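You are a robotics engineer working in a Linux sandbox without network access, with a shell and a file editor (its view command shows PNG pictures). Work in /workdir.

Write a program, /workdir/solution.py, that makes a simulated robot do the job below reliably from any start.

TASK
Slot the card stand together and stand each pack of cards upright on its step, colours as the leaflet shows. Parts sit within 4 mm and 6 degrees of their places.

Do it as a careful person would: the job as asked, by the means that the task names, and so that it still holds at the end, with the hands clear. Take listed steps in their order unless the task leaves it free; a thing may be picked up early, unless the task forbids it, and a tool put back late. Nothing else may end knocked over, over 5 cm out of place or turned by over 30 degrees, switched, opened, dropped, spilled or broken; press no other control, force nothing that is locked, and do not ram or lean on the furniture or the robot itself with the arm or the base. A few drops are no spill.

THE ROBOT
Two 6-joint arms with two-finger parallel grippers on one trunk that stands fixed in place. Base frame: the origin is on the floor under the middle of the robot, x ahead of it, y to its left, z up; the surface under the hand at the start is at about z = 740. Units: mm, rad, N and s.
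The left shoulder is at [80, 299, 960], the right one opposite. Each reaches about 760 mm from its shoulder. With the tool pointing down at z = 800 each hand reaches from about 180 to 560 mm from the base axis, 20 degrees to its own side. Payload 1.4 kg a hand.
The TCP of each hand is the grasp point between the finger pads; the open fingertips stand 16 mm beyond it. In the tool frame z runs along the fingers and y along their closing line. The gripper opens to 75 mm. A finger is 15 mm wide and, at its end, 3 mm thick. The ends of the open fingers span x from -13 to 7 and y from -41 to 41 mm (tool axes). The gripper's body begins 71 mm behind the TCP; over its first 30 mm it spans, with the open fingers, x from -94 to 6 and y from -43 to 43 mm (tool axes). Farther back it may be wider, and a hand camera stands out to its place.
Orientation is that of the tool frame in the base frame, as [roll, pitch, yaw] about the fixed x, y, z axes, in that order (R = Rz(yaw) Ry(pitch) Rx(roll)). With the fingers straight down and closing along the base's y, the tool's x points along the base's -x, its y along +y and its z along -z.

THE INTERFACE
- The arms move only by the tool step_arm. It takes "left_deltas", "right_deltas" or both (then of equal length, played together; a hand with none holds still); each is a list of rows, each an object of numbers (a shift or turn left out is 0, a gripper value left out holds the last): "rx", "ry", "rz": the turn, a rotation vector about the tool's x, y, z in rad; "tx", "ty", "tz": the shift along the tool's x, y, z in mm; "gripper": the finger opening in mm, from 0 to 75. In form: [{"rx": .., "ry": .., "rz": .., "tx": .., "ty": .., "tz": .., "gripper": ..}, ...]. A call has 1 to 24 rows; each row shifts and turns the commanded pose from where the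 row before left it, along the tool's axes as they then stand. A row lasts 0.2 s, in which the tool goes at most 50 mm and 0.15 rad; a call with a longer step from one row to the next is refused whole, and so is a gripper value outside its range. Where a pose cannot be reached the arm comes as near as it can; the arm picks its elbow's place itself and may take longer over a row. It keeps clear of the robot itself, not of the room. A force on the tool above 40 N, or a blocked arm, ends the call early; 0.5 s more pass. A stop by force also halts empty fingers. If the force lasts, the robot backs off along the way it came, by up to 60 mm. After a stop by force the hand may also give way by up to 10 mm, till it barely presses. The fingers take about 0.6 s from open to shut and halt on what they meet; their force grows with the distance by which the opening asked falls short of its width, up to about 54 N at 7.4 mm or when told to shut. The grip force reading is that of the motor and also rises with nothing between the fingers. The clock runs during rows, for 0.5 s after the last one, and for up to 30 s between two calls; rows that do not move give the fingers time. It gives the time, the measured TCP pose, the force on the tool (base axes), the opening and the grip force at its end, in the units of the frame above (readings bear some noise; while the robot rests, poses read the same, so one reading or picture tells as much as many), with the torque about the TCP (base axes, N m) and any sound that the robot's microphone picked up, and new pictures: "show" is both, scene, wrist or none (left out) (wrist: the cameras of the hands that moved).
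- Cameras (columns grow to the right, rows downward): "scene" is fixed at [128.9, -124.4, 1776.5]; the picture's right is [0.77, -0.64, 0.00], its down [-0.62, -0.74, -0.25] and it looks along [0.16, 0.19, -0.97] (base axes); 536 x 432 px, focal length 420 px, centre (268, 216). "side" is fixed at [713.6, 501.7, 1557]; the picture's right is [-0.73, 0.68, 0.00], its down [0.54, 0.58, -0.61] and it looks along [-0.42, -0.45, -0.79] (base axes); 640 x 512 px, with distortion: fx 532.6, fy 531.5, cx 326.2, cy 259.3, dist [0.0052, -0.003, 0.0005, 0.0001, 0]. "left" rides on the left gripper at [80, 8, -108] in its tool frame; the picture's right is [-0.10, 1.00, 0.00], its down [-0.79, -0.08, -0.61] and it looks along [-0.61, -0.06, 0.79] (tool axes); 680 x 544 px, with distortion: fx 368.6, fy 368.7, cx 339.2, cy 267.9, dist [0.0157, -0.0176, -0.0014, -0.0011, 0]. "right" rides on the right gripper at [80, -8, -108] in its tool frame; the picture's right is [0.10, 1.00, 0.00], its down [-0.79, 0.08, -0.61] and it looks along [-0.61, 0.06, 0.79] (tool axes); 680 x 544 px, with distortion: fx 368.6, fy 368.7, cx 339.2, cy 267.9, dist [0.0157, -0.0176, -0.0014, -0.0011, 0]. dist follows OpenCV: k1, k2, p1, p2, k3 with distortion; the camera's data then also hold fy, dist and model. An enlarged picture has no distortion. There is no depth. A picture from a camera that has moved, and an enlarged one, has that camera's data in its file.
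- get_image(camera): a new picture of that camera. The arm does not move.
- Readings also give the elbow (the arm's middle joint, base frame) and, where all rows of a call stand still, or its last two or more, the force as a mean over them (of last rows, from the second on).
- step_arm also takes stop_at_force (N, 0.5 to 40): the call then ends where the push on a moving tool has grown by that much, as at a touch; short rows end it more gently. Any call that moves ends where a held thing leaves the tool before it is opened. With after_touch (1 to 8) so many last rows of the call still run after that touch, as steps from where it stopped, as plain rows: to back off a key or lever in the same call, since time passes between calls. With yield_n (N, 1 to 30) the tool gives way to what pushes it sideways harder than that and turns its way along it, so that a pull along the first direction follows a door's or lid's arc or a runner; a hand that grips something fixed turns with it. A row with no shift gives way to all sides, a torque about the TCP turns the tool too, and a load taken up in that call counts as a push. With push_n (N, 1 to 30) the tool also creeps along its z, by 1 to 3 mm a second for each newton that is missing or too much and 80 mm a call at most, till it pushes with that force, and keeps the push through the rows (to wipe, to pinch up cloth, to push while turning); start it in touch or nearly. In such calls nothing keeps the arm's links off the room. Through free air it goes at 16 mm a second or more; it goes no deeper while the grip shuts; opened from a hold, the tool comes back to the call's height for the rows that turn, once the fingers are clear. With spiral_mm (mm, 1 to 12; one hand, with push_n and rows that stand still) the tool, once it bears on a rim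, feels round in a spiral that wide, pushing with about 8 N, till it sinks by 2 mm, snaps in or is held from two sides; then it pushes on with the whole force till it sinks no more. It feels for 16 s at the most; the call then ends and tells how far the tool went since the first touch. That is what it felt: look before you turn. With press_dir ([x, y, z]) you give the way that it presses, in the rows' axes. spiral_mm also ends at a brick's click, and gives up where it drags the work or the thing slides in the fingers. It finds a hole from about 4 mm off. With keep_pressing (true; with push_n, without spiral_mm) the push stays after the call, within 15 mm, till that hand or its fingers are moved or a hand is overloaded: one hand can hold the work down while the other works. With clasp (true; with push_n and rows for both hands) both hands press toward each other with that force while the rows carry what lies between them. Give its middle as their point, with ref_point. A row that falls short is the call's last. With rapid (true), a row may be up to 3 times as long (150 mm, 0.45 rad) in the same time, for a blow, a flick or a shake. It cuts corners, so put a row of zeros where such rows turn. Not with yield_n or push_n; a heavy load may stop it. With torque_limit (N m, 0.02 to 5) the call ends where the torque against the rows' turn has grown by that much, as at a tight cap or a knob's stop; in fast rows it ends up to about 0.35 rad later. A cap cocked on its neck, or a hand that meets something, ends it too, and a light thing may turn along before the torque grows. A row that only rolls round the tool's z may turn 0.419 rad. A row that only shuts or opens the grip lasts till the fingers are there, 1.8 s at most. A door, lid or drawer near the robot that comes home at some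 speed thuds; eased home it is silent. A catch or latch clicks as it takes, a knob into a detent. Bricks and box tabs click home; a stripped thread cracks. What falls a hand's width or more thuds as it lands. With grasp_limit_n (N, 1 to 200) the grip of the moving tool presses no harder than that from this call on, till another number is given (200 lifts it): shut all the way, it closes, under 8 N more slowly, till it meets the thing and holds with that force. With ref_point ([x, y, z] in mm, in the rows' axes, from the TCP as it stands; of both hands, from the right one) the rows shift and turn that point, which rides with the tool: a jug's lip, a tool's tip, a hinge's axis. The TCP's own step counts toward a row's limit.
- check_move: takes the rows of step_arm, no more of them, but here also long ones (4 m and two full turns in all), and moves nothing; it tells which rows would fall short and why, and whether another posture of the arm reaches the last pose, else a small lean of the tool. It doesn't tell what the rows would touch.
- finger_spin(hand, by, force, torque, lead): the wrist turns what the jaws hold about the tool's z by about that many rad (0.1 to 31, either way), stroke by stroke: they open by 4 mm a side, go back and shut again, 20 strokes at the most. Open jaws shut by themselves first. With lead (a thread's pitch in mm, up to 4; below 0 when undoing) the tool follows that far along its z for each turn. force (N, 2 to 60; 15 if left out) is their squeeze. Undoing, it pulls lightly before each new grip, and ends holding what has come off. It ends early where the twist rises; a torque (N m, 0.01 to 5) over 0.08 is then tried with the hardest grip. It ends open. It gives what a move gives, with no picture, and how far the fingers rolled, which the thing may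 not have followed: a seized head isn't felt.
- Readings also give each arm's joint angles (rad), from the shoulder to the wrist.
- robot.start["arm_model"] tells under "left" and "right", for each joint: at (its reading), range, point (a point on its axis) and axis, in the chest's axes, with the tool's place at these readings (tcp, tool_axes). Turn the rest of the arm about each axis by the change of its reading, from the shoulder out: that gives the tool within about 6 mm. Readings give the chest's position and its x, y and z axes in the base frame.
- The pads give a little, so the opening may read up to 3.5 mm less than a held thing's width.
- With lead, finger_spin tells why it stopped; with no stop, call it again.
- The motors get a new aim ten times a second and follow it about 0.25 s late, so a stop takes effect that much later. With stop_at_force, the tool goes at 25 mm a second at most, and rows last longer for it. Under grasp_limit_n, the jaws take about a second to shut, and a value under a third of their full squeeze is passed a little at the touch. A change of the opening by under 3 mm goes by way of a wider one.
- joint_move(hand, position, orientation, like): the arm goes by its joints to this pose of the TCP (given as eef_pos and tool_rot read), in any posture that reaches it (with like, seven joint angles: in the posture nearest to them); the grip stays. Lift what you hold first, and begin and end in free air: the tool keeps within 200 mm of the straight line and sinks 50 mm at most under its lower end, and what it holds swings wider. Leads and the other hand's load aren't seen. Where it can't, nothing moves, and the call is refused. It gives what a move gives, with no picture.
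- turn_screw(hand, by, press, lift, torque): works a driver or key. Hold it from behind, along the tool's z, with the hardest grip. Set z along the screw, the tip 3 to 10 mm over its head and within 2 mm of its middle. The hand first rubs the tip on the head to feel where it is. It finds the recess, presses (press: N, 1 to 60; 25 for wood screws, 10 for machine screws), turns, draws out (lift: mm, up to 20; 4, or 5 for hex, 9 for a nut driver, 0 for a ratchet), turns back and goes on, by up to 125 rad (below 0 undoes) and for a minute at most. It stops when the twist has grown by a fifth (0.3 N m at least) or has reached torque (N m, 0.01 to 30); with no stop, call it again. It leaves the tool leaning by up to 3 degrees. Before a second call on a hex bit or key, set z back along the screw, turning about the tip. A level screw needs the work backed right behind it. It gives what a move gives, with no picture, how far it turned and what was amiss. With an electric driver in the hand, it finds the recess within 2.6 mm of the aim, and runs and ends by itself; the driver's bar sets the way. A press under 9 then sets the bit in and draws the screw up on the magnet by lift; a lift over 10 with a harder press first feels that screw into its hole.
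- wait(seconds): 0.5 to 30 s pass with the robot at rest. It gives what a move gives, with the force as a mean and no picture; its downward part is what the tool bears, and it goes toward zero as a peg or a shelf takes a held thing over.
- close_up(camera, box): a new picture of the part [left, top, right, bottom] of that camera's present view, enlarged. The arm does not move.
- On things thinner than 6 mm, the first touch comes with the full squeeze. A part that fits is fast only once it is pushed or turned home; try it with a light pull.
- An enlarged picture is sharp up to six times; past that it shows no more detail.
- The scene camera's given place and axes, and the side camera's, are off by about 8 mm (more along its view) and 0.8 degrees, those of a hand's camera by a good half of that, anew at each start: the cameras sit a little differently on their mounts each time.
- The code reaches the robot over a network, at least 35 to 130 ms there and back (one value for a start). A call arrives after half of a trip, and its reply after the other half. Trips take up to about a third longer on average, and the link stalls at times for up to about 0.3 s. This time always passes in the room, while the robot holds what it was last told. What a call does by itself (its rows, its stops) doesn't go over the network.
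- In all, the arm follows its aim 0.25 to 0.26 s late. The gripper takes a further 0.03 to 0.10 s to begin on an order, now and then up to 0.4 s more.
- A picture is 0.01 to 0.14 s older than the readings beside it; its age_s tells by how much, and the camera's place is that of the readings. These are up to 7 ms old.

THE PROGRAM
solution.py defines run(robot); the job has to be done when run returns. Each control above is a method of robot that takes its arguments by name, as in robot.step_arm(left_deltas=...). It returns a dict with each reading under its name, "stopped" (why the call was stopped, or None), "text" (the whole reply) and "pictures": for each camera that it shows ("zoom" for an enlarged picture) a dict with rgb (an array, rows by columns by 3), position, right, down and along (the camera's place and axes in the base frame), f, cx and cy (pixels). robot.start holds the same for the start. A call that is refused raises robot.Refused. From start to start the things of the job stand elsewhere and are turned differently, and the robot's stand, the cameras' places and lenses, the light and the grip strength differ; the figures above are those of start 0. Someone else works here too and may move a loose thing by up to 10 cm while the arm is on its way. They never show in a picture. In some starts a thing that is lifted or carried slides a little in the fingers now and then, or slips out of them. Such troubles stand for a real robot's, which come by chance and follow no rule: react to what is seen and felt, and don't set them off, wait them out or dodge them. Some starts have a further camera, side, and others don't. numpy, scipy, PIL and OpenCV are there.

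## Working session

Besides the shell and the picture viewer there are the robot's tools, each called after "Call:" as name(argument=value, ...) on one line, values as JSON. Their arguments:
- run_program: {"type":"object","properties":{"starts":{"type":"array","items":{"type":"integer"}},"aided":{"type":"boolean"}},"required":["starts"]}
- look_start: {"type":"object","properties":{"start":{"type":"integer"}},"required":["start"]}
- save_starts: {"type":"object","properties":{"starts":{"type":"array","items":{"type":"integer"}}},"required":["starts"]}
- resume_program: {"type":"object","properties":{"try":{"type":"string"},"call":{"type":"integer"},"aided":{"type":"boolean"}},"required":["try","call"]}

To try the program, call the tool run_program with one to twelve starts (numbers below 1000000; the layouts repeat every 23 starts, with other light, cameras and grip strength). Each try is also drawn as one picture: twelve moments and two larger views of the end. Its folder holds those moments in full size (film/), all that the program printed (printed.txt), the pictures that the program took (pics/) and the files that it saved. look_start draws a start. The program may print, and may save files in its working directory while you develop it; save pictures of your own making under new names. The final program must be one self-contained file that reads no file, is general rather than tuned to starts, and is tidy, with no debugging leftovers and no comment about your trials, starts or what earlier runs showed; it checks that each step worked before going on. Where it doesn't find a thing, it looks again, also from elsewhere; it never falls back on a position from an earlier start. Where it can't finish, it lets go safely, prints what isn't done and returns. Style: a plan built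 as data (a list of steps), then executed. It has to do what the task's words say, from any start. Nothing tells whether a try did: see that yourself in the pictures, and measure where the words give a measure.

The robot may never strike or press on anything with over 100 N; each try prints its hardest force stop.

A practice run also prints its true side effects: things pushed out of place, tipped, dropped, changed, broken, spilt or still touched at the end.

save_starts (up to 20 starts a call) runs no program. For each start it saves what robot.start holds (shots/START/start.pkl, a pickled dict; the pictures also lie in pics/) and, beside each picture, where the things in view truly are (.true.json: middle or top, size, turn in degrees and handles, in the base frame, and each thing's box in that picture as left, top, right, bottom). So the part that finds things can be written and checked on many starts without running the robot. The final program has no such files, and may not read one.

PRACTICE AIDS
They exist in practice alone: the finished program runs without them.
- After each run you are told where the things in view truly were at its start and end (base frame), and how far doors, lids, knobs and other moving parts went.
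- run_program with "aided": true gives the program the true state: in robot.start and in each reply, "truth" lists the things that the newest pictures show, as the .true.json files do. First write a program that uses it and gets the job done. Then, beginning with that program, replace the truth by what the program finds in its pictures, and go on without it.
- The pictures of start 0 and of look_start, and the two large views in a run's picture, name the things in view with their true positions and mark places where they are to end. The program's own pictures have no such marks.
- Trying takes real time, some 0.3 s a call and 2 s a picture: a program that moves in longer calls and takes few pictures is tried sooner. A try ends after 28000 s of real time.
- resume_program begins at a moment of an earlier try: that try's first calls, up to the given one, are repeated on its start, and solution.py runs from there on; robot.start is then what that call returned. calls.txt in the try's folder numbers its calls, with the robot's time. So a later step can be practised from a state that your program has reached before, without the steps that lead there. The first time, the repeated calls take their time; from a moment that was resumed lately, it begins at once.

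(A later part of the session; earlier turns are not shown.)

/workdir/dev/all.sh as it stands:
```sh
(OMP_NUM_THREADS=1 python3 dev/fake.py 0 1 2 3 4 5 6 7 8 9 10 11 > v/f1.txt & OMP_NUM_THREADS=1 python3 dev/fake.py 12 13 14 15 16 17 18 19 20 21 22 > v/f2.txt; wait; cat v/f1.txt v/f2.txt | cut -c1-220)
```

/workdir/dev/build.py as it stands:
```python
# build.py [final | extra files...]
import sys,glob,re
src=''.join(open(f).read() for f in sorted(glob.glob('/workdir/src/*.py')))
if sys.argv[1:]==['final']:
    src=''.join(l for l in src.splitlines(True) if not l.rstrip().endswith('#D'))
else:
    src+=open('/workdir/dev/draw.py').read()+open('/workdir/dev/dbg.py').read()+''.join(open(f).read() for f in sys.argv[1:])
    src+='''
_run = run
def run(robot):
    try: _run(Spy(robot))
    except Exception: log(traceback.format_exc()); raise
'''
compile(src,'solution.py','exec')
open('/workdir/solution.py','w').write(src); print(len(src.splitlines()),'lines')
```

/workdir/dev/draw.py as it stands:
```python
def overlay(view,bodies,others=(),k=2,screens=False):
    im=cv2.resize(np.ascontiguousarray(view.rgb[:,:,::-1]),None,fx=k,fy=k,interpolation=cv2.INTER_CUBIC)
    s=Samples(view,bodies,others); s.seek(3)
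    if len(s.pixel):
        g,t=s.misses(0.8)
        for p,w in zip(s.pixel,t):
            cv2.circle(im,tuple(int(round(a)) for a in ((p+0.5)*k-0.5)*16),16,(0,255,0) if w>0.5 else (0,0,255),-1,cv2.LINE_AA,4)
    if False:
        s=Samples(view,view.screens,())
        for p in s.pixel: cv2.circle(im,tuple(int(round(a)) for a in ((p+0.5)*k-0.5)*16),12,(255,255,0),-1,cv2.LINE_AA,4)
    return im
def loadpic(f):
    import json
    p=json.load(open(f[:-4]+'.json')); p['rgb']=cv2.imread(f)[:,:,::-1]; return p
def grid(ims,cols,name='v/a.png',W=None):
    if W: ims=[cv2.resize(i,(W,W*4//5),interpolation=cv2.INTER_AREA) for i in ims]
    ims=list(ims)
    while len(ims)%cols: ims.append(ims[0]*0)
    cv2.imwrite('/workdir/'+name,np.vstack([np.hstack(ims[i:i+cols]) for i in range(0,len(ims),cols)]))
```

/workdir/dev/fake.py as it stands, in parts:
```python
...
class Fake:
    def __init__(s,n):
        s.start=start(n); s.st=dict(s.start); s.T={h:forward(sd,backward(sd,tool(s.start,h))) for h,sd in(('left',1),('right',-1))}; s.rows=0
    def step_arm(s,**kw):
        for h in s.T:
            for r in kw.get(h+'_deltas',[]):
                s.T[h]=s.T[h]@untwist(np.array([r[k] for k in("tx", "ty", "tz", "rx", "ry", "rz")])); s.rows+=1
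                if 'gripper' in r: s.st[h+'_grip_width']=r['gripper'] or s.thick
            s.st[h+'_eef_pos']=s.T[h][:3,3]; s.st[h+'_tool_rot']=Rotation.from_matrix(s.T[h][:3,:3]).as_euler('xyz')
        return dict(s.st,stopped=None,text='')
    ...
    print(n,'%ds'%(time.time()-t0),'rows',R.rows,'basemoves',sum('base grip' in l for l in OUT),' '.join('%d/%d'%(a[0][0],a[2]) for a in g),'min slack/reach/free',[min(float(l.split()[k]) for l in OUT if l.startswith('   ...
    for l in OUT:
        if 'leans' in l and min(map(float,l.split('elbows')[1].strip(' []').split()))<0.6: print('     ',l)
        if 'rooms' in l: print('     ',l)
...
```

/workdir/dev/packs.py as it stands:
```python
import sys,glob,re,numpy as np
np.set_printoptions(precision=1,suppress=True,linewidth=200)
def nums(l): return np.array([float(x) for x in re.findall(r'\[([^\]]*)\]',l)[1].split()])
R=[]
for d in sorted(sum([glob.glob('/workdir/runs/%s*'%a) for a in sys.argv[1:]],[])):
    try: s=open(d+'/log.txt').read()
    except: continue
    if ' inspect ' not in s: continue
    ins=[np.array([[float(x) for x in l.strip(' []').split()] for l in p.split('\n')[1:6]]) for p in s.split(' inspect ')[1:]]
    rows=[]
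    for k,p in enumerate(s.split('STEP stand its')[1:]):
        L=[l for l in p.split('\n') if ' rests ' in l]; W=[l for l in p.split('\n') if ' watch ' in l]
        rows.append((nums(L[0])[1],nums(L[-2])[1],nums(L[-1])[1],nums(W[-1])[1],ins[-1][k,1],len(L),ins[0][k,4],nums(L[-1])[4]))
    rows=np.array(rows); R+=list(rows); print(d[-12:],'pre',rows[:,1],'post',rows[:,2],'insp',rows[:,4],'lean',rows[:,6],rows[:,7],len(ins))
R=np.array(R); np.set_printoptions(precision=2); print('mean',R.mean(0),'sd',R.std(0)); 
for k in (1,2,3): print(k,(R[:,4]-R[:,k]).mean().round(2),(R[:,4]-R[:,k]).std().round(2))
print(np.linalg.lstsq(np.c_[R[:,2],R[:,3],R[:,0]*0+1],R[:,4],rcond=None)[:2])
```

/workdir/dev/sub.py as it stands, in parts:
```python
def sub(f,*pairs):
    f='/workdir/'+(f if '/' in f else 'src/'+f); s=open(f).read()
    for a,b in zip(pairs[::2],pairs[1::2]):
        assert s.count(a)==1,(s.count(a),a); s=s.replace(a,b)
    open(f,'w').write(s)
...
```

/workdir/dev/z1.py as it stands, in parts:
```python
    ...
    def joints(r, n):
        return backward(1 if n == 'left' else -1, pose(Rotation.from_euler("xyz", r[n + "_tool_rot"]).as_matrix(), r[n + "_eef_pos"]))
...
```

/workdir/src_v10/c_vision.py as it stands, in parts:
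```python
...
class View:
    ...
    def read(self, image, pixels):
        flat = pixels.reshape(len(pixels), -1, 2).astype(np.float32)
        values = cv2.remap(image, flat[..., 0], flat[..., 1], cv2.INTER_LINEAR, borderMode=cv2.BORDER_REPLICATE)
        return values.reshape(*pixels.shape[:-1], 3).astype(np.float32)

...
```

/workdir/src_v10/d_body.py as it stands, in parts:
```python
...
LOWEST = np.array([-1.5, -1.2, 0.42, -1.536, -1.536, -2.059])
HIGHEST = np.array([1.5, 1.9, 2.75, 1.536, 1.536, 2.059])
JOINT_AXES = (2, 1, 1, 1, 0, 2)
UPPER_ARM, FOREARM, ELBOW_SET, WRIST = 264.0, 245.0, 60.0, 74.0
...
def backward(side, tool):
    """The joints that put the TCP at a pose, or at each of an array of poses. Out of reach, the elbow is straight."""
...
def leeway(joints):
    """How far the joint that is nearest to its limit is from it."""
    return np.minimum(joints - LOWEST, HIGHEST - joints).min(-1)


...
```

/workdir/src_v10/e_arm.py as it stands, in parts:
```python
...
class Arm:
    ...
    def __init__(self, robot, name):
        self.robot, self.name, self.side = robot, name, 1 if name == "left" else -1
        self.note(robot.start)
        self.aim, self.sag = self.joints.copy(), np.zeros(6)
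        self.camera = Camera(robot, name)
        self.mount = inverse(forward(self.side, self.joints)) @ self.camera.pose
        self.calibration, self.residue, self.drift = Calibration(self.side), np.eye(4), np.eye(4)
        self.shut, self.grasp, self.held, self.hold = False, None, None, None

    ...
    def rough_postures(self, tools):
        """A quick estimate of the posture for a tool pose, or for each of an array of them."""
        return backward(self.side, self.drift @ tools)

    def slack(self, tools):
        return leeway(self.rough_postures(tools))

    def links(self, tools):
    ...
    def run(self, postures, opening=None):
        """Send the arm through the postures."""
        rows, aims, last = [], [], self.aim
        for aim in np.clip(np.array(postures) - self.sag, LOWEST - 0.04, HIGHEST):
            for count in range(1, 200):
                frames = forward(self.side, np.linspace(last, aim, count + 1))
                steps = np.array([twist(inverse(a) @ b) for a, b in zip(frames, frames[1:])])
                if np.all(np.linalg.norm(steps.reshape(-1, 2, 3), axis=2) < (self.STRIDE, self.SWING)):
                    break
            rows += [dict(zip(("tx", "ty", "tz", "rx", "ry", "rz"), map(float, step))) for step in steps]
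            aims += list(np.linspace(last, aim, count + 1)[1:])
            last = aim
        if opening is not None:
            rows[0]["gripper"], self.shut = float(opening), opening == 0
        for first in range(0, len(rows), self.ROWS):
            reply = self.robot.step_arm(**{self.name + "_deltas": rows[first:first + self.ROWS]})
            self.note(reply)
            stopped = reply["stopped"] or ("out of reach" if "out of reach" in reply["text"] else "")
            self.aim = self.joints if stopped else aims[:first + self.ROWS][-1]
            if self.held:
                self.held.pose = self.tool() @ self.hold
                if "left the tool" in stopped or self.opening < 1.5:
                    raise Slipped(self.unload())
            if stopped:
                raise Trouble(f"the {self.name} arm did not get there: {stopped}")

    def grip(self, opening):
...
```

```bash
cd /workdir && python3 - <<'E'
exec(open('/workdir/dev/sub.py').read())
sub('d_body.py','''    """How far the joint that is nearest to its limit is from it."""
    return np.minimum(joints - LOWEST, HIGHEST - joints).min(-1)
''','''    """How far a posture is from the joints' limits, and from folding the gripper against the upper arm."""
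    fold = np.interp(joints[..., 3], *FOLD_LIMITS) - joints[..., 2]
    return np.minimum(np.minimum(joints - LOWEST, HIGHEST - joints).min(-1), 2 * fold)
''','''JOINT_AXES =''','''FOLD_LIMITS = ((0.0, 0.5, 0.8, 1.4), (2.95, 2.6, 2.44, 2.28))  # wrist pitches, and how far the elbow may bend at them
JOINT_AXES =''')
sub('e_arm.py','''        return leeway(self.rough_postures(tools))
''','''        """How far tool poses are from the arm's limits, and from postures at which it has been stopped."""
        postures = self.rough_postures(tools)
        return np.min([leeway(postures), *(np.linalg.norm(postures - stop, axis=-1) for stop in self.stops)], 0)
''','''        self.aim, self.sag = self.joints.copy(), np.zeros(6)
''','''        self.aim, self.sag, self.stops = self.joints.copy(), np.zeros(6), []
''','''            if stopped:
                raise''','''            if stopped:
                self.stops.append(self.joints)
                raise''')
sub('dev/fake.py',"s.rows+=1\n","s.rows+=1; s.all.append((h,s.T[h]))\n","s.rows=0\n","s.rows=0; s.all=[]\n","    for l in OUT:\n","""    Q=np.concatenate([backward(sd,np.array([t for h,t in R.all if h==nm])) for nm,sd in(('left',1),('right',-1))]); m=np.interp(Q[:,3],*FOLD_LIMITS)-Q[:,2]
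    if m.min()<0.1: print('      fold',m.min().round(2),Q[m.argmin()].round(2))
    for l in OUT:
""")
E
cat dev/lib.py | head -20; grep -n "leeway\|slack" src/*.py | cut -c1-150; python3 dev/build.py; timeout 550 bash dev/all.sh 2>&1 | grep -v "rooms pack"
```

```text
import glob,pickle,sys,time
for f in sorted(glob.glob('/workdir/src/*.py'))+['/workdir/dev/draw.py','/workdir/dev/truth.py']: exec(compile(open(f).read(),f,'exec'))
np.set_printoptions(precision=2,suppress=True,linewidth=170)
def start(s): return pickle.load(open(f'/workdir/shots/{s}/start.pkl','rb'))
def tool(d,h): return pose(Rotation.from_euler('xyz',d[h+'_tool_rot']).as_matrix(),d[h+'_eef_pos'])
def wire(v,bodies,k=1,im=None,col=(0,255,255)):
    if im is None: im=cv2.resize(np.ascontiguousarray(v.rgb[:,:,::-1]),None,fx=k,fy=k,interpolation=cv2.INTER_CUBIC)
    for b in bodies:
        for p in b.shape.prisms:
            for e in p.edges():
                P=carry(b.pose,e[:2])
                if carry(inverse(v.pose),P)[:,2].min()<5: continue
                a,c=((v.project(P)+.5)*k-.5)*16
                cv2.line(im,tuple(int(x) for x in a),tuple(int(x) for x in c),col,1,cv2.LINE_AA,4)
    return im
def true_groups(s):
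    G=kit()
    for k,n in(('slat tray','slat tray'),('pack tray','card pack tray'),('stand','card stand base')):
        t=[t for t in truth(s) if t['name']==n][0]
        for b in G[k]: b.pose=shift(*t['centre'][:2])@rot_z((t['yaw']+90)*DEG)@b.pose
src/d_body.py:72:def leeway(joints):
src/e_arm.py:134:    def slack(self, tools):
src/e_arm.py:137:        return np.min([leeway(postures), *(np.linalg.norm(postures - stop, axis=-1) for stop in self.stops)], 0)
src/e_arm.py:277:        return np.r_[[self.joints, goal], stops[leeway(stops) > 0.08][:120]]
src/f_bench.py:135:            if (arm.slack(tool) > 0.18 and arm.room(tool, obstacles, 75) > 50
src/g_base.py:54:            slack = np.minimum.accumulate(arm.slack(tools))[1:]
src/g_base.py:55:            costs = (left + cost + 6 * np.maximum(0.4 - slack, 0))[slack > 0.14]
src/h_parts.py:54:    return tools[np.argmax(np.minimum(leeway(postures), 0.06) + 0.1 * np.minimum(postures[:, 2], STEADY_ELBOW))]
src/h_parts.py:79:    slack = arm.slack(np.array([seat, seat @ shift(z=40)])[:, None] @ grasps).min(0)
src/h_parts.py:80:    costs = [0.6 * index + abs(tilt - 15) / 12 for (index, _), _, tilt in options] + 12 * np.maximum(0.35 - slack, 0)
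src/h_parts.py:92:        reach = min(leeway(arm.posture(tool)) for tool in at_tray + at_stand)
src/h_parts.py:104:    log('  grasp', options[best[2]], 'slack %.2f reach %.2f cost %.1f' % (slack[best[2]], best[3], best[0]), 'free', round(best[4],
src/i_plan.py:73:    hand = hands[np.argmax(np.minimum(arm.slack(at(-45, 110, hands)), 0.3))]
1838 lines
0 15s rows 3883 basemoves 2 0/15 0/15 0/15 0/15 0/15 0/15 0/15 0/25 0/15 0/20 0/25 0/35 0/40 min slack/reach/free [0.32, 0.1, 1.7] cost 4.0 maxchecks 73
      fold 0.09 [0.11 0.03 2.36 0.78 0.24 1.68]
1 20s rows 4006 basemoves 2 0/15 0/15 0/15 0/15 0/15 0/20 0/30 0/35 0/15 0/15 0/30 0/35 0/45 min slack/reach/free [0.26, 0.07, 0.9] cost 8.4 maxchecks 102
2 18s rows 3917 basemoves 2 0/15 0/15 0/15 0/15 0/15 0/15 0/20 0/30 0/15 0/15 0/25 0/35 0/40 min slack/reach/free [0.34, 0.07, 1.8] cost 5.0 maxchecks 104
3 17s rows 3730 basemoves 1 0/15 0/15 0/15 0/15 0/15 0/20 0/30 0/40 0/10 0/15 0/30 0/40 0/45 min slack/reach/free [0.29, 0.06, 0.9] cost 7.9 maxchecks 79
4 15s rows 3729 basemoves 1 0/15 0/15 0/15 0/15 0/15 0/20 0/30 0/40 0/15 0/20 0/30 0/40 0/45 min slack/reach/free [0.36, 0.08, 0.9] cost 6.5 maxchecks 69
5 23s rows 3813 basemoves 1 0/15 0/15 1/-10 0/-10 0/0 0/5 0/15 0/15 0/15 0/20 0/30 0/35 0/40 min slack/reach/free [0.17, 0.01, 1.7] cost 5.7 maxchecks 92
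6 15s rows 3719 basemoves 1 0/15 0/15 0/15 0/15 0/15 0/15 0/20 0/30 0/15 0/15 0/20 0/30 0/40 min slack/reach/free [0.34, 0.07, 1.7] cost 4.0 maxchecks 112
7 18s rows 3732 basemoves 1 0/15 0/15 0/15 0/15 0/15 0/20 0/30 0/35 0/15 0/10 0/20 0/30 0/45 min slack/reach/free [0.31, 0.07, 1.7] cost 5.7 maxchecks 222
8 17s rows 3745 basemoves 1 0/15 0/15 0/15 0/15 0/15 0/20 0/30 0/35 0/15 0/20 0/30 0/40 0/45 min slack/reach/free [0.34, 0.06, 1.7] cost 5.7 maxchecks 79
9 18s rows 3780 basemoves 1 0/15 0/15 0/15 0/15 0/15 0/20 0/25 0/35 0/15 0/20 0/30 0/40 0/50 min slack/reach/free [0.29, 0.08, 1.7] cost 5.9 maxchecks 178
10 19s rows 3974 basemoves 2 0/15 0/20 0/15 0/15 0/20 0/30 0/40 0/45 0/15 0/15 0/25 0/40 0/40 min slack/reach/free [0.2, 0.07, 1.2] cost 8.0 maxchecks 145
      fold 0.09 [ 0.48 -0.68  2.32  0.91 -0.14 -0.09]
11 14s rows 3685 basemoves 1 0/15 0/15 0/15 0/15 0/15 0/15 0/20 0/30 0/15 0/15 0/25 0/30 0/40 min slack/reach/free [0.37, 0.11, 1.8] cost 4.0 maxchecks 115
      fold 0.08 [ 0.2  -0.04  2.36  0.8  -0.45 -1.52]
12 19s rows 3734 basemoves 1 0/15 0/15 0/15 0/15 0/15 0/15 0/20 0/30 0/15 0/15 0/25 0/30 0/40 min slack/reach/free [0.32, 0.07, 1.8] cost 5.4 maxchecks 99
13 19s rows 3724 basemoves 1 0/15 0/20 0/15 0/15 0/20 0/25 0/35 0/45 0/5 0/15 0/25 0/30 0/35 min slack/reach/free [0.14, 0.07, 1.8] cost 9.0 maxchecks 81
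      fold 0.09 [ 0.6  -0.66  2.33  0.87 -0.06  0.02]
14 17s rows 3710 basemoves 1 0/15 0/15 0/15 0/15 0/15 0/15 0/20 0/30 0/15 0/15 0/25 0/30 0/40 min slack/reach/free [0.36, 0.08, 1.8] cost 4.0 maxchecks 169
15 17s rows 3757 basemoves 1 0/15 0/15 0/15 0/15 0/15 0/25 0/30 0/40 0/10 0/15 0/25 0/35 0/45 min slack/reach/free [0.33, 0.07, 1.8] cost 6.2 maxchecks 108
      fold 0.09 [ 0.67 -0.67  2.33  0.87 -0.01  0.08]
16 16s rows 3968 basemoves 2 0/15 0/15 0/15 0/15 0/15 0/15 0/20 0/30 0/15 0/15 0/25 0/30 0/40 min slack/reach/free [0.36, 0.06, 1.8] cost 4.0 maxchecks 89
17 16s rows 3769 basemoves 1 0/15 0/15 0/15 0/15 0/15 0/20 0/30 0/40 0/20 0/20 0/30 0/40 0/45 min slack/reach/free [0.35, 0.08, 0.9] cost 6.5 maxchecks 128
18 16s rows 3917 basemoves 2 0/15 0/15 0/15 0/15 0/15 0/15 0/20 0/30 0/15 0/15 0/20 0/30 0/40 min slack/reach/free [0.32, 0.07, 1.7] cost 4.6 maxchecks 152
      fold 0.1 [ 1.05 -0.64  2.32  0.88  0.2   0.39]
19 18s rows 3757 basemoves 1 0/15 0/15 0/15 0/15 0/15 0/20 0/25 0/35 0/15 0/20 0/30 0/35 0/45 min slack/reach/free [0.31, 0.07, 0.9] cost 7.1 maxchecks 78
20 16s rows 3910 basemoves 2 0/15 0/15 0/15 0/15 0/15 0/15 0/20 0/30 0/15 0/15 0/20 0/30 0/40 min slack/reach/free [0.34, 0.08, 1.7] cost 4.0 maxchecks 107
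21 16s rows 3938 basemoves 2 0/15 0/15 0/15 0/15 0/15 0/15 0/15 0/25 0/15 0/20 0/25 0/35 0/40 min slack/reach/free [0.33, 0.09, 1.7] cost 4.0 maxchecks 77
      fold 0.05 [ 0.1  -0.    2.4   0.79  0.24  1.72]
22 18s rows 3725 basemoves 1 0/15 0/15 0/15 0/15 0/15 0/15 0/20 0/30 0/15 0/15 0/20 0/30 0/40 min slack/reach/free [0.34, 0.06, 1.7] cost 5.2 maxchecks 93
```

```bash
cd /workdir && cat src/g_base.py; for s in 037_start156 037_start159 040_start162 040_start163; do ls runs/$s/film | head -3; done
```

```text
# ---------------------------------------------------------------- setting out the base

def between(start, end, mm, degrees):
    """Level poses from one to another, in steps of at most so many mm and degrees; poses as (x, y, yaw)."""
    count = int(max(np.hypot(*(end - start)[:2]) / mm, abs(end[2] - start[2]) / (degrees * DEG))) + 1
    return np.linspace(start, end, count + 1)[1:]


def base_pose(spot):
    return shift(spot[0], spot[1], TABLE + BASE_TOP) @ rot_z(spot[2])


def standing(body):
    """The pose of a body when it stands on the table right below where it is."""
    return shift(*body.pose[:2, 3], TABLE - body.shape.low[2]) @ rot_z(yaw_of(body.pose))


def put_down(arm, frame):
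    """Lower the held body to a pose on the table close by, let go and rise."""
    body = arm.held
    arm.settle(frame @ shift(z=8) @ inverse(arm.hold), within=4.0, tries=2)
    arm.press(frame @ shift(z=-2) @ inverse(arm.hold), WEIGHTS[body.shape])
    arm.let_go(42)
    body.pose = standing(body)
    arm.glide(shift(z=55) @ arm.tool())


def base_spots(bench):
    """Places where the base has room to turn, and the one where both hands reach it best."""
    trays = [bench.groups[name][0] for name in ("slat tray", "pack tray")]
    middle = np.mean([tray.pose[:2, 3] for tray in trays], 0)
    rows = [grid_places(x, middle[1] + np.arange(-90, 91, 3.0)) for x in (max(middle[0] - 95, 360), middle[0])]
    hubs = [row[room(row[:, None] + (0, 0, TABLE + 10), trays, 200.0).argmax()] for row in rows]
    rooms = room(spread(np.array(list(map(base_pose, rows[0]))), BASE.studs), bench.things(bench.base))
    return hubs, rows[0][np.argmin(np.abs(rows[0][:, 1] + 15) - 10 * np.minimum(rooms, 35))]


def plan_base_move(bench, hubs, goal):
    """The arm and grasp that bring the base nearest to its goal in one go, and the base's way."""
    start = np.r_[bench.base.pose[:2, 3], yaw_of(bench.base.pose)]
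    holds = [(37, 20, 0), (37, 5, 1), (37, 35, 1), (-46, 12, 6)]
    options = []
    for hub, yaw in product(hubs, (start[2], start[2] - 2 * np.pi * np.sign(start[2]))):
        stops = [np.r_[start[:2], yaw], *([np.r_[hub[:2], yaw], hub] if abs(yaw) > 15 * DEG else []), goal]
        way = np.concatenate([stops[:1]] + [between(a, b, 15, 7) for a, b in zip(stops, stops[1:])])
        frames = np.array(list(map(base_pose, way)))
        left = np.hypot(*(way - goal)[:, :2].T) / 15 + np.abs(way[:, 2]) / (7 * DEG)
        left += 8 * (left > 0.5) + 0.1 * np.arange(len(way))
        for arm, side, flip, (x, tilt, cost) in product(bench.arms, (-1, 1), (0, np.pi), holds):
            grasp = shift(x, 67.7 * side, -9.5) @ rot_z(flip) @ DOWN @ rot_y(-tilt * DEG) @ shift(z=-16)
            tools = np.r_[[frames[0] @ shift(z=70)], frames] @ grasp
            slack = np.minimum.accumulate(arm.slack(tools))[1:]
            costs = (left + cost + 6 * np.maximum(0.4 - slack, 0))[slack > 0.14]
            if len(costs) > 2:
                options.append((costs, arm, grasp, frames))
    best = (np.inf,)
    for costs, arm, grasp, frames in sorted(options, key=lambda option: option[0].min()):
        if costs.min() < best[0]:
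            rooms = arm.room(frames[:len(costs)] @ grasp, FIXTURES[1:] + bench.things(bench.base), 42)
            rooms = np.minimum.accumulate(rooms)
            costs = (costs + np.maximum(40 - rooms, 0) / 6)[rooms > 15]
            if len(costs) > 2 and costs[-1] < best[0]:
                best = (costs[-1], arm, grasp, frames[:len(costs)])
    if len(best) == 1:
        raise Trouble("no hand can take hold of the base")
    log('  base plan', best[0], best[2][:3, 3], 'from', start / (1, 1, DEG), 'goal', goal)  #D
    return best[1:]


def take_base(bench, arm, grasp):
    """Pinch the base's margin, with one fingertip in a long slot."""
    base = bench.base
    bench.park(bench.other(arm))
    arm.travel(base.pose @ shift(z=60) @ grasp, bench.obstacles(arm), 42)
    bench.locate(arm, bench.stand)
    for _ in range(8):
        arm.settle(base.pose @ shift(z=15) @ grasp, within=2.0)
        bench.locate(arm, bench.stand)
        miss = twist(inverse(base.pose @ shift(z=15) @ grasp) @ arm.tool())
        log('  base aim', miss / SIX)  #D
        if abs(miss[1] - 16 * miss[3]) < 0.9 and np.linalg.norm(miss[:3]) < 4 and np.linalg.norm(miss[3:]) < 2 * DEG:
            arm.glide(base.pose @ shift(z=-2) @ grasp, 1.0)
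            bench.locate(arm, bench.stand)
            log('  base dip', twist(inverse(base.pose) @ arm.tool() @ inverse(grasp)) / SIX)  #D
            if (arm.tool() @ inverse(grasp))[2, 3] < base.pose[2, 3] + 4:
                arm.grip(0)
                log('  base grip', arm.opening)  #D
                if 31 < arm.opening < 39:
                    return arm.take(base)
                arm.grip(42)
    raise Trouble("the fingers did not get hold of the base")


def set_out_base(bench):
    """Lay the base between the trays with its front to the robot, where both hands can work on it."""
    base = bench.base
    for _ in range(6):
        hubs, goal = base_spots(bench)
        if np.hypot(*(base.pose[:2, 3] - goal[:2])) < 18 and abs(yaw_of(base.pose)) < 7 * DEG:
            return
        arm, grasp, way = plan_base_move(bench, hubs, goal)
        take_base(bench, arm, grasp)
        arm.settle(shift(z=12) @ arm.tool(), within=4.0, tries=2)
        arm.run([arm.posture(frame @ shift(z=12) @ inverse(arm.hold)) for frame in way[1:]])
        put_down(arm, way[-1])
        bench.locate(arm, bench.stand, slid=4.0)
        log('  base now', base.pose[:3, 3], yaw_of(base.pose) / DEG, 'wanted', way[-1][:3, 3], yaw_of(way[-1]) / DEG)  #D
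    raise Trouble("the base does not lie where the hands can work on it")
00_0s.png
01_35s.png
02_75s.png
00_0s.png
01_30s.png
02_75s.png
00_0s.png
01_35s.png
02_86s.png
00_0s.png
01_26s.png
02_70s.png
```

Call:
run_program(starts=[168,145,99], aided=true)

```text
start 168: the program ran to its end; ended at 1128 s after 532 calls; force stops 0; side effects: none; picture: runs/044_start168/film.png
truly, at the start (base frame, mm): card stand base middle [488.0, -123.0, 749.0], turned 10.0 degrees; stepped cheek middle [443.0, 237.0, 838.0], turned -86.0 degrees; stepped cheek middle [447.0, -460.0, 838.0], turned -93.0 degrees; teal name slat middle [351.0, 113.0, 790.0], turned -86.0 degrees; plain slat middle [391.0, 115.0, 790.0], turned -86.0 degrees; plain slat middle [431.0, 118.0, 790.0], turned -86.0 degrees; plain slat middle [471.0, 121.0, 790.0], turned -86.0 degrees; plain slat middle [511.0, 124.0, 790.0], turned -86.0 degrees; plain slat middle [551.0, 126.0, 790.0], turned -86.0 degrees; yellow notecard pack middle [453.0, -344.0, 793.0], turned -93.0 degrees; pink notecard pack middle [551.0, -349.0, 793.0], turned -93.0 degrees; green notecard pack middle [355.0, -339.0, 793.0], turned -93.0 degrees; purple notecard pack middle [404.0, -341.0, 793.0], turned -93.0 degrees; blue notecard pack middle [502.0, -346.0, 793.0], turned -93.0 degrees; card pack tray middle [451.0, -380.0, 756.0], turned -93.0 degrees; slat tray middle [449.0, 149.0, 756.0], turned -86.0 degrees
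truly, at the end (base frame, mm): card stand base middle [353.0, -93.0, 749.0], turned -91.0 degrees; stepped cheek middle [354.0, -48.0, 837.0], turned -91.0 degrees; stepped cheek middle [353.0, -138.0, 837.0], turned -91.0 degrees; teal name slat middle [302.0, -93.0, 802.0], turned -91.0 degrees; plain slat middle [322.0, -93.0, 828.0], turned -90.0 degrees; plain slat middle [343.0, -93.0, 854.0], turned -90.0 degrees; plain slat middle [364.0, -93.0, 880.0], turned -91.0 degrees; plain slat middle [385.0, -94.0, 906.0], turned -90.0 degrees; plain slat middle [406.0, -94.0, 932.0], turned -90.0 degrees; yellow notecard pack middle [313.0, -93.0, 859.0], turned -90.0 degrees; pink notecard pack middle [333.0, -93.0, 885.0], turned -90.0 degrees; green notecard pack middle [352.0, -94.0, 911.0], turned -90.0 degrees; purple notecard pack middle [373.0, -96.0, 937.0], turned -91.0 degrees; blue notecard pack middle [394.0, -95.0, 963.0], turned -90.0 degrees; card pack tray middle [451.0, -380.0, 756.0], turned -93.0 degrees
The stand is slotted together and every pack stands on its step.

start 145: the program ran to its end; ended at 1145 s after 535 calls; force stops 0; side effects: none; picture: runs/044_start145/film.png
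truly, at the start (base frame, mm): card stand base middle [488.0, -123.0, 749.0], turned 10.0 degrees; stepped cheek middle [443.0, 237.0, 838.0], turned -86.0 degrees; stepped cheek middle [447.0, -460.0, 838.0], turned -93.0 degrees; teal name slat middle [351.0, 113.0, 790.0], turned -86.0 degrees; plain slat middle [391.0, 115.0, 790.0], turned -86.0 degrees; plain slat middle [431.0, 118.0, 790.0], turned -86.0 degrees; plain slat middle [471.0, 121.0, 790.0], turned -86.0 degrees; plain slat middle [511.0, 124.0, 790.0], turned -86.0 degrees; plain slat middle [551.0, 126.0, 790.0], turned -86.0 degrees; yellow notecard pack middle [453.0, -344.0, 793.0], turned -93.0 degrees; pink notecard pack middle [551.0, -349.0, 793.0], turned -93.0 degrees; green notecard pack middle [355.0, -339.0, 793.0], turned -93.0 degrees; purple notecard pack middle [404.0, -341.0, 793.0], turned -93.0 degrees; blue notecard pack middle [502.0, -346.0, 793.0], turned -93.0 degrees; card pack tray middle [451.0, -380.0, 756.0], turned -93.0 degrees; slat tray middle [449.0, 149.0, 756.0], turned -86.0 degrees
truly, at the end (base frame, mm): card stand base middle [357.0, -92.0, 749.0], turned -90.0 degrees; stepped cheek middle [357.0, -47.0, 837.0], turned -90.0 degrees; stepped cheek middle [358.0, -137.0, 837.0], turned -90.0 degrees; teal name slat middle [305.0, -92.0, 802.0], turned -90.0 degrees; plain slat middle [326.0, -92.0, 828.0], turned -90.0 degrees; plain slat middle [347.0, -92.0, 854.0], turned -90.0 degrees; plain slat middle [368.0, -92.0, 880.0], turned -90.0 degrees; plain slat middle [389.0, -92.0, 906.0], turned -90.0 degrees; plain slat middle [410.0, -92.0, 932.0], turned -90.0 degrees; yellow notecard pack middle [315.0, -93.0, 859.0], turned -90.0 degrees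; pink notecard pack middle [337.0, -92.0, 885.0], turned -90.0 degrees; green notecard pack middle [356.0, -93.0, 911.0], turned -90.0 degrees; purple notecard pack middle [379.0, -92.0, 937.0], turned -90.0 degrees; blue notecard pack middle [398.0, -93.0, 963.0], turned -90.0 degrees; card pack tray middle [451.0, -380.0, 756.0], turned -93.0 degrees
The stand is slotted together and every pack stands on its step.

start 99: the program ran to its end; ended at 1196 s after 547 calls; force stops 0; side effects: none; picture: runs/044_start99/film.png
truly, at the start (base frame, mm): card stand base middle [488.0, -123.0, 749.0], turned 10.0 degrees; stepped cheek middle [443.0, 237.0, 838.0], turned -86.0 degrees; stepped cheek middle [447.0, -460.0, 838.0], turned -93.0 degrees; teal name slat middle [351.0, 113.0, 790.0], turned -86.0 degrees; plain slat middle [391.0, 115.0, 790.0], turned -86.0 degrees; plain slat middle [431.0, 118.0, 790.0], turned -86.0 degrees; plain slat middle [471.0, 121.0, 790.0], turned -86.0 degrees; plain slat middle [511.0, 124.0, 790.0], turned -86.0 degrees; plain slat middle [551.0, 126.0, 790.0], turned -86.0 degrees; yellow notecard pack middle [453.0, -344.0, 793.0], turned -93.0 degrees; pink notecard pack middle [551.0, -349.0, 793.0], turned -93.0 degrees; green notecard pack middle [355.0, -339.0, 793.0], turned -93.0 degrees; purple notecard pack middle [404.0, -341.0, 793.0], turned -93.0 degrees; blue notecard pack middle [502.0, -346.0, 793.0], turned -93.0 degrees; card pack tray middle [451.0, -380.0, 756.0], turned -93.0 degrees; slat tray middle [449.0, 149.0, 756.0], turned -86.0 degrees
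truly, at the end (base frame, mm): card stand base middle [355.0, -93.0, 749.0], turned -90.0 degrees; stepped cheek middle [355.0, -48.0, 837.0], turned -90.0 degrees; stepped cheek middle [356.0, -138.0, 837.0], turned -90.0 degrees; teal name slat middle [303.0, -94.0, 802.0], turned -89.0 degrees; plain slat middle [325.0, -93.0, 828.0], turned -89.0 degrees; plain slat middle [346.0, -93.0, 854.0], turned -90.0 degrees; plain slat middle [366.0, -93.0, 880.0], turned -90.0 degrees; plain slat middle [388.0, -93.0, 906.0], turned -89.0 degrees; plain slat middle [408.0, -92.0, 932.0], turned -90.0 degrees; yellow notecard pack middle [313.0, -94.0, 859.0], turned -90.0 degrees; pink notecard pack middle [334.0, -93.0, 885.0], turned -89.0 degrees; green notecard pack middle [355.0, -94.0, 911.0], turned -90.0 degrees; purple notecard pack middle [376.0, -94.0, 937.0], turned -90.0 degrees; blue notecard pack middle [399.0, -92.0, 963.0], turned -90.0 degrees; card pack tray middle [452.0, -380.0, 756.0], turned -93.0 degrees
The stand is slotted together and every pack stands on its step.
```

```bash
cd /workdir; python3 dev/packs.py 044; grep -H "TROUBLE\|TEXT" runs/044*/log.txt | cut -c1-200; grep -h -A14 "STEP slot in slat 1" runs/044*/log.txt | grep -A1 viewpoint | cut -c1-160
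```

```text
044_start145 pre [ 0.4  0.6 -0.9  1.   0. ] post [-0.4  0.6 -0.6  0.3 -0.5] insp [-0.8  0.5 -0.8  0.5 -0.5] lean [-0.5 -0.5 -1.7 -1.1 -2. ] [-0.5 -0.7 -1.6 -1.3 -1.9] 1
044_start168 pre [ 0.6  0.7 -0.6 -0.4  0.1] post [ 0.8  0.8  0.1 -1.8 -1.3] insp [ 0.7  0.5  0.  -1.8 -1.4] lean [ 0.  -0.3 -1.1 -1.1 -1.2] [-0.1 -0.3 -1.2 -1.4 -1.4] 1
/044_start99 pre [-0.3  0.8 -0.6 -0.7  0.4] post [-0.   0.9 -1.1 -0.6  1. ] insp [-0.3  0.8 -1.  -0.6  1.1] lean [-0.5 -0.7 -0.8 -1.3 -0.4] [-0.3 -0.6 -0.6 -1.1 -0.3] 1
mean [-0.24  0.09 -0.12 -0.87 -0.2   2.53 -0.88 -0.89] sd [0.92 0.59 0.84 0.87 0.84 0.62 0.52 0.55]
1 -0.29 0.63
2 -0.09 0.17
3 0.66 0.41
(array([ 1.  , -0.02, -0.1 ]), array([0.42]))
[136 277s 266s]    viewpoint right 224 36 351 5
[136 277s 266s]    travel right via 0 checks 0 ends [60. 60.] goal [ 0.52 -0.72  2.27  1.08 -0.17 -0.08] 32
--
[132 269s 264s]    viewpoint right 221 37 340 -1
[132 269s 264s]    travel right via 0 checks 0 ends [60. 60.] goal [ 0.68 -0.73  2.27  1.1  -0.03  0.01] 32
--
[143 296s 293s]    viewpoint right 221 35 338 0
[143 296s 293s]    travel right via 0 checks 0 ends [60. 60.] goal [ 0.61 -0.76  2.27  1.1  -0.07 -0.04] 32
```

```bash
cd /workdir && cp -r src src_v11 && python3 dev/build.py final; awk 'length>120' solution.py | head; grep -n " log(\|SIX\|shot(\|#D\|truth\|open(" solution.py; python3 - <<'E'
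import ast,re
s=open('/workdir/solution.py').read(); t=ast.parse(s)
names=[n.name for n in ast.walk(t) if isinstance(n,(ast.FunctionDef,ast.ClassDef))]+[n.id for n in ast.walk(t) if isinstance(n,ast.Name) and isinstance(n.ctx,ast.Store)]
print([n for n in set(names) if len(re.findall(r'\b'+n+r'\b',s))<2])
for f in ast.walk(t):
    if isinstance(f,ast.FunctionDef):
        st={n.id for n in ast.walk(f) if isinstance(n,ast.Name) and isinstance(n.ctx,ast.Store)}|{a.arg for a in f.args.args}
        ld={n.id for n in ast.walk(f) if isinstance(n,ast.Name) and isinstance(n.ctx,ast.Load)}
        if st-ld-{'_','self'}: print(f.name,st-ld-{'_','self'})
E
cp solution.py dev/solution_045.py
```

```text
1757 lines
['wrap']
```

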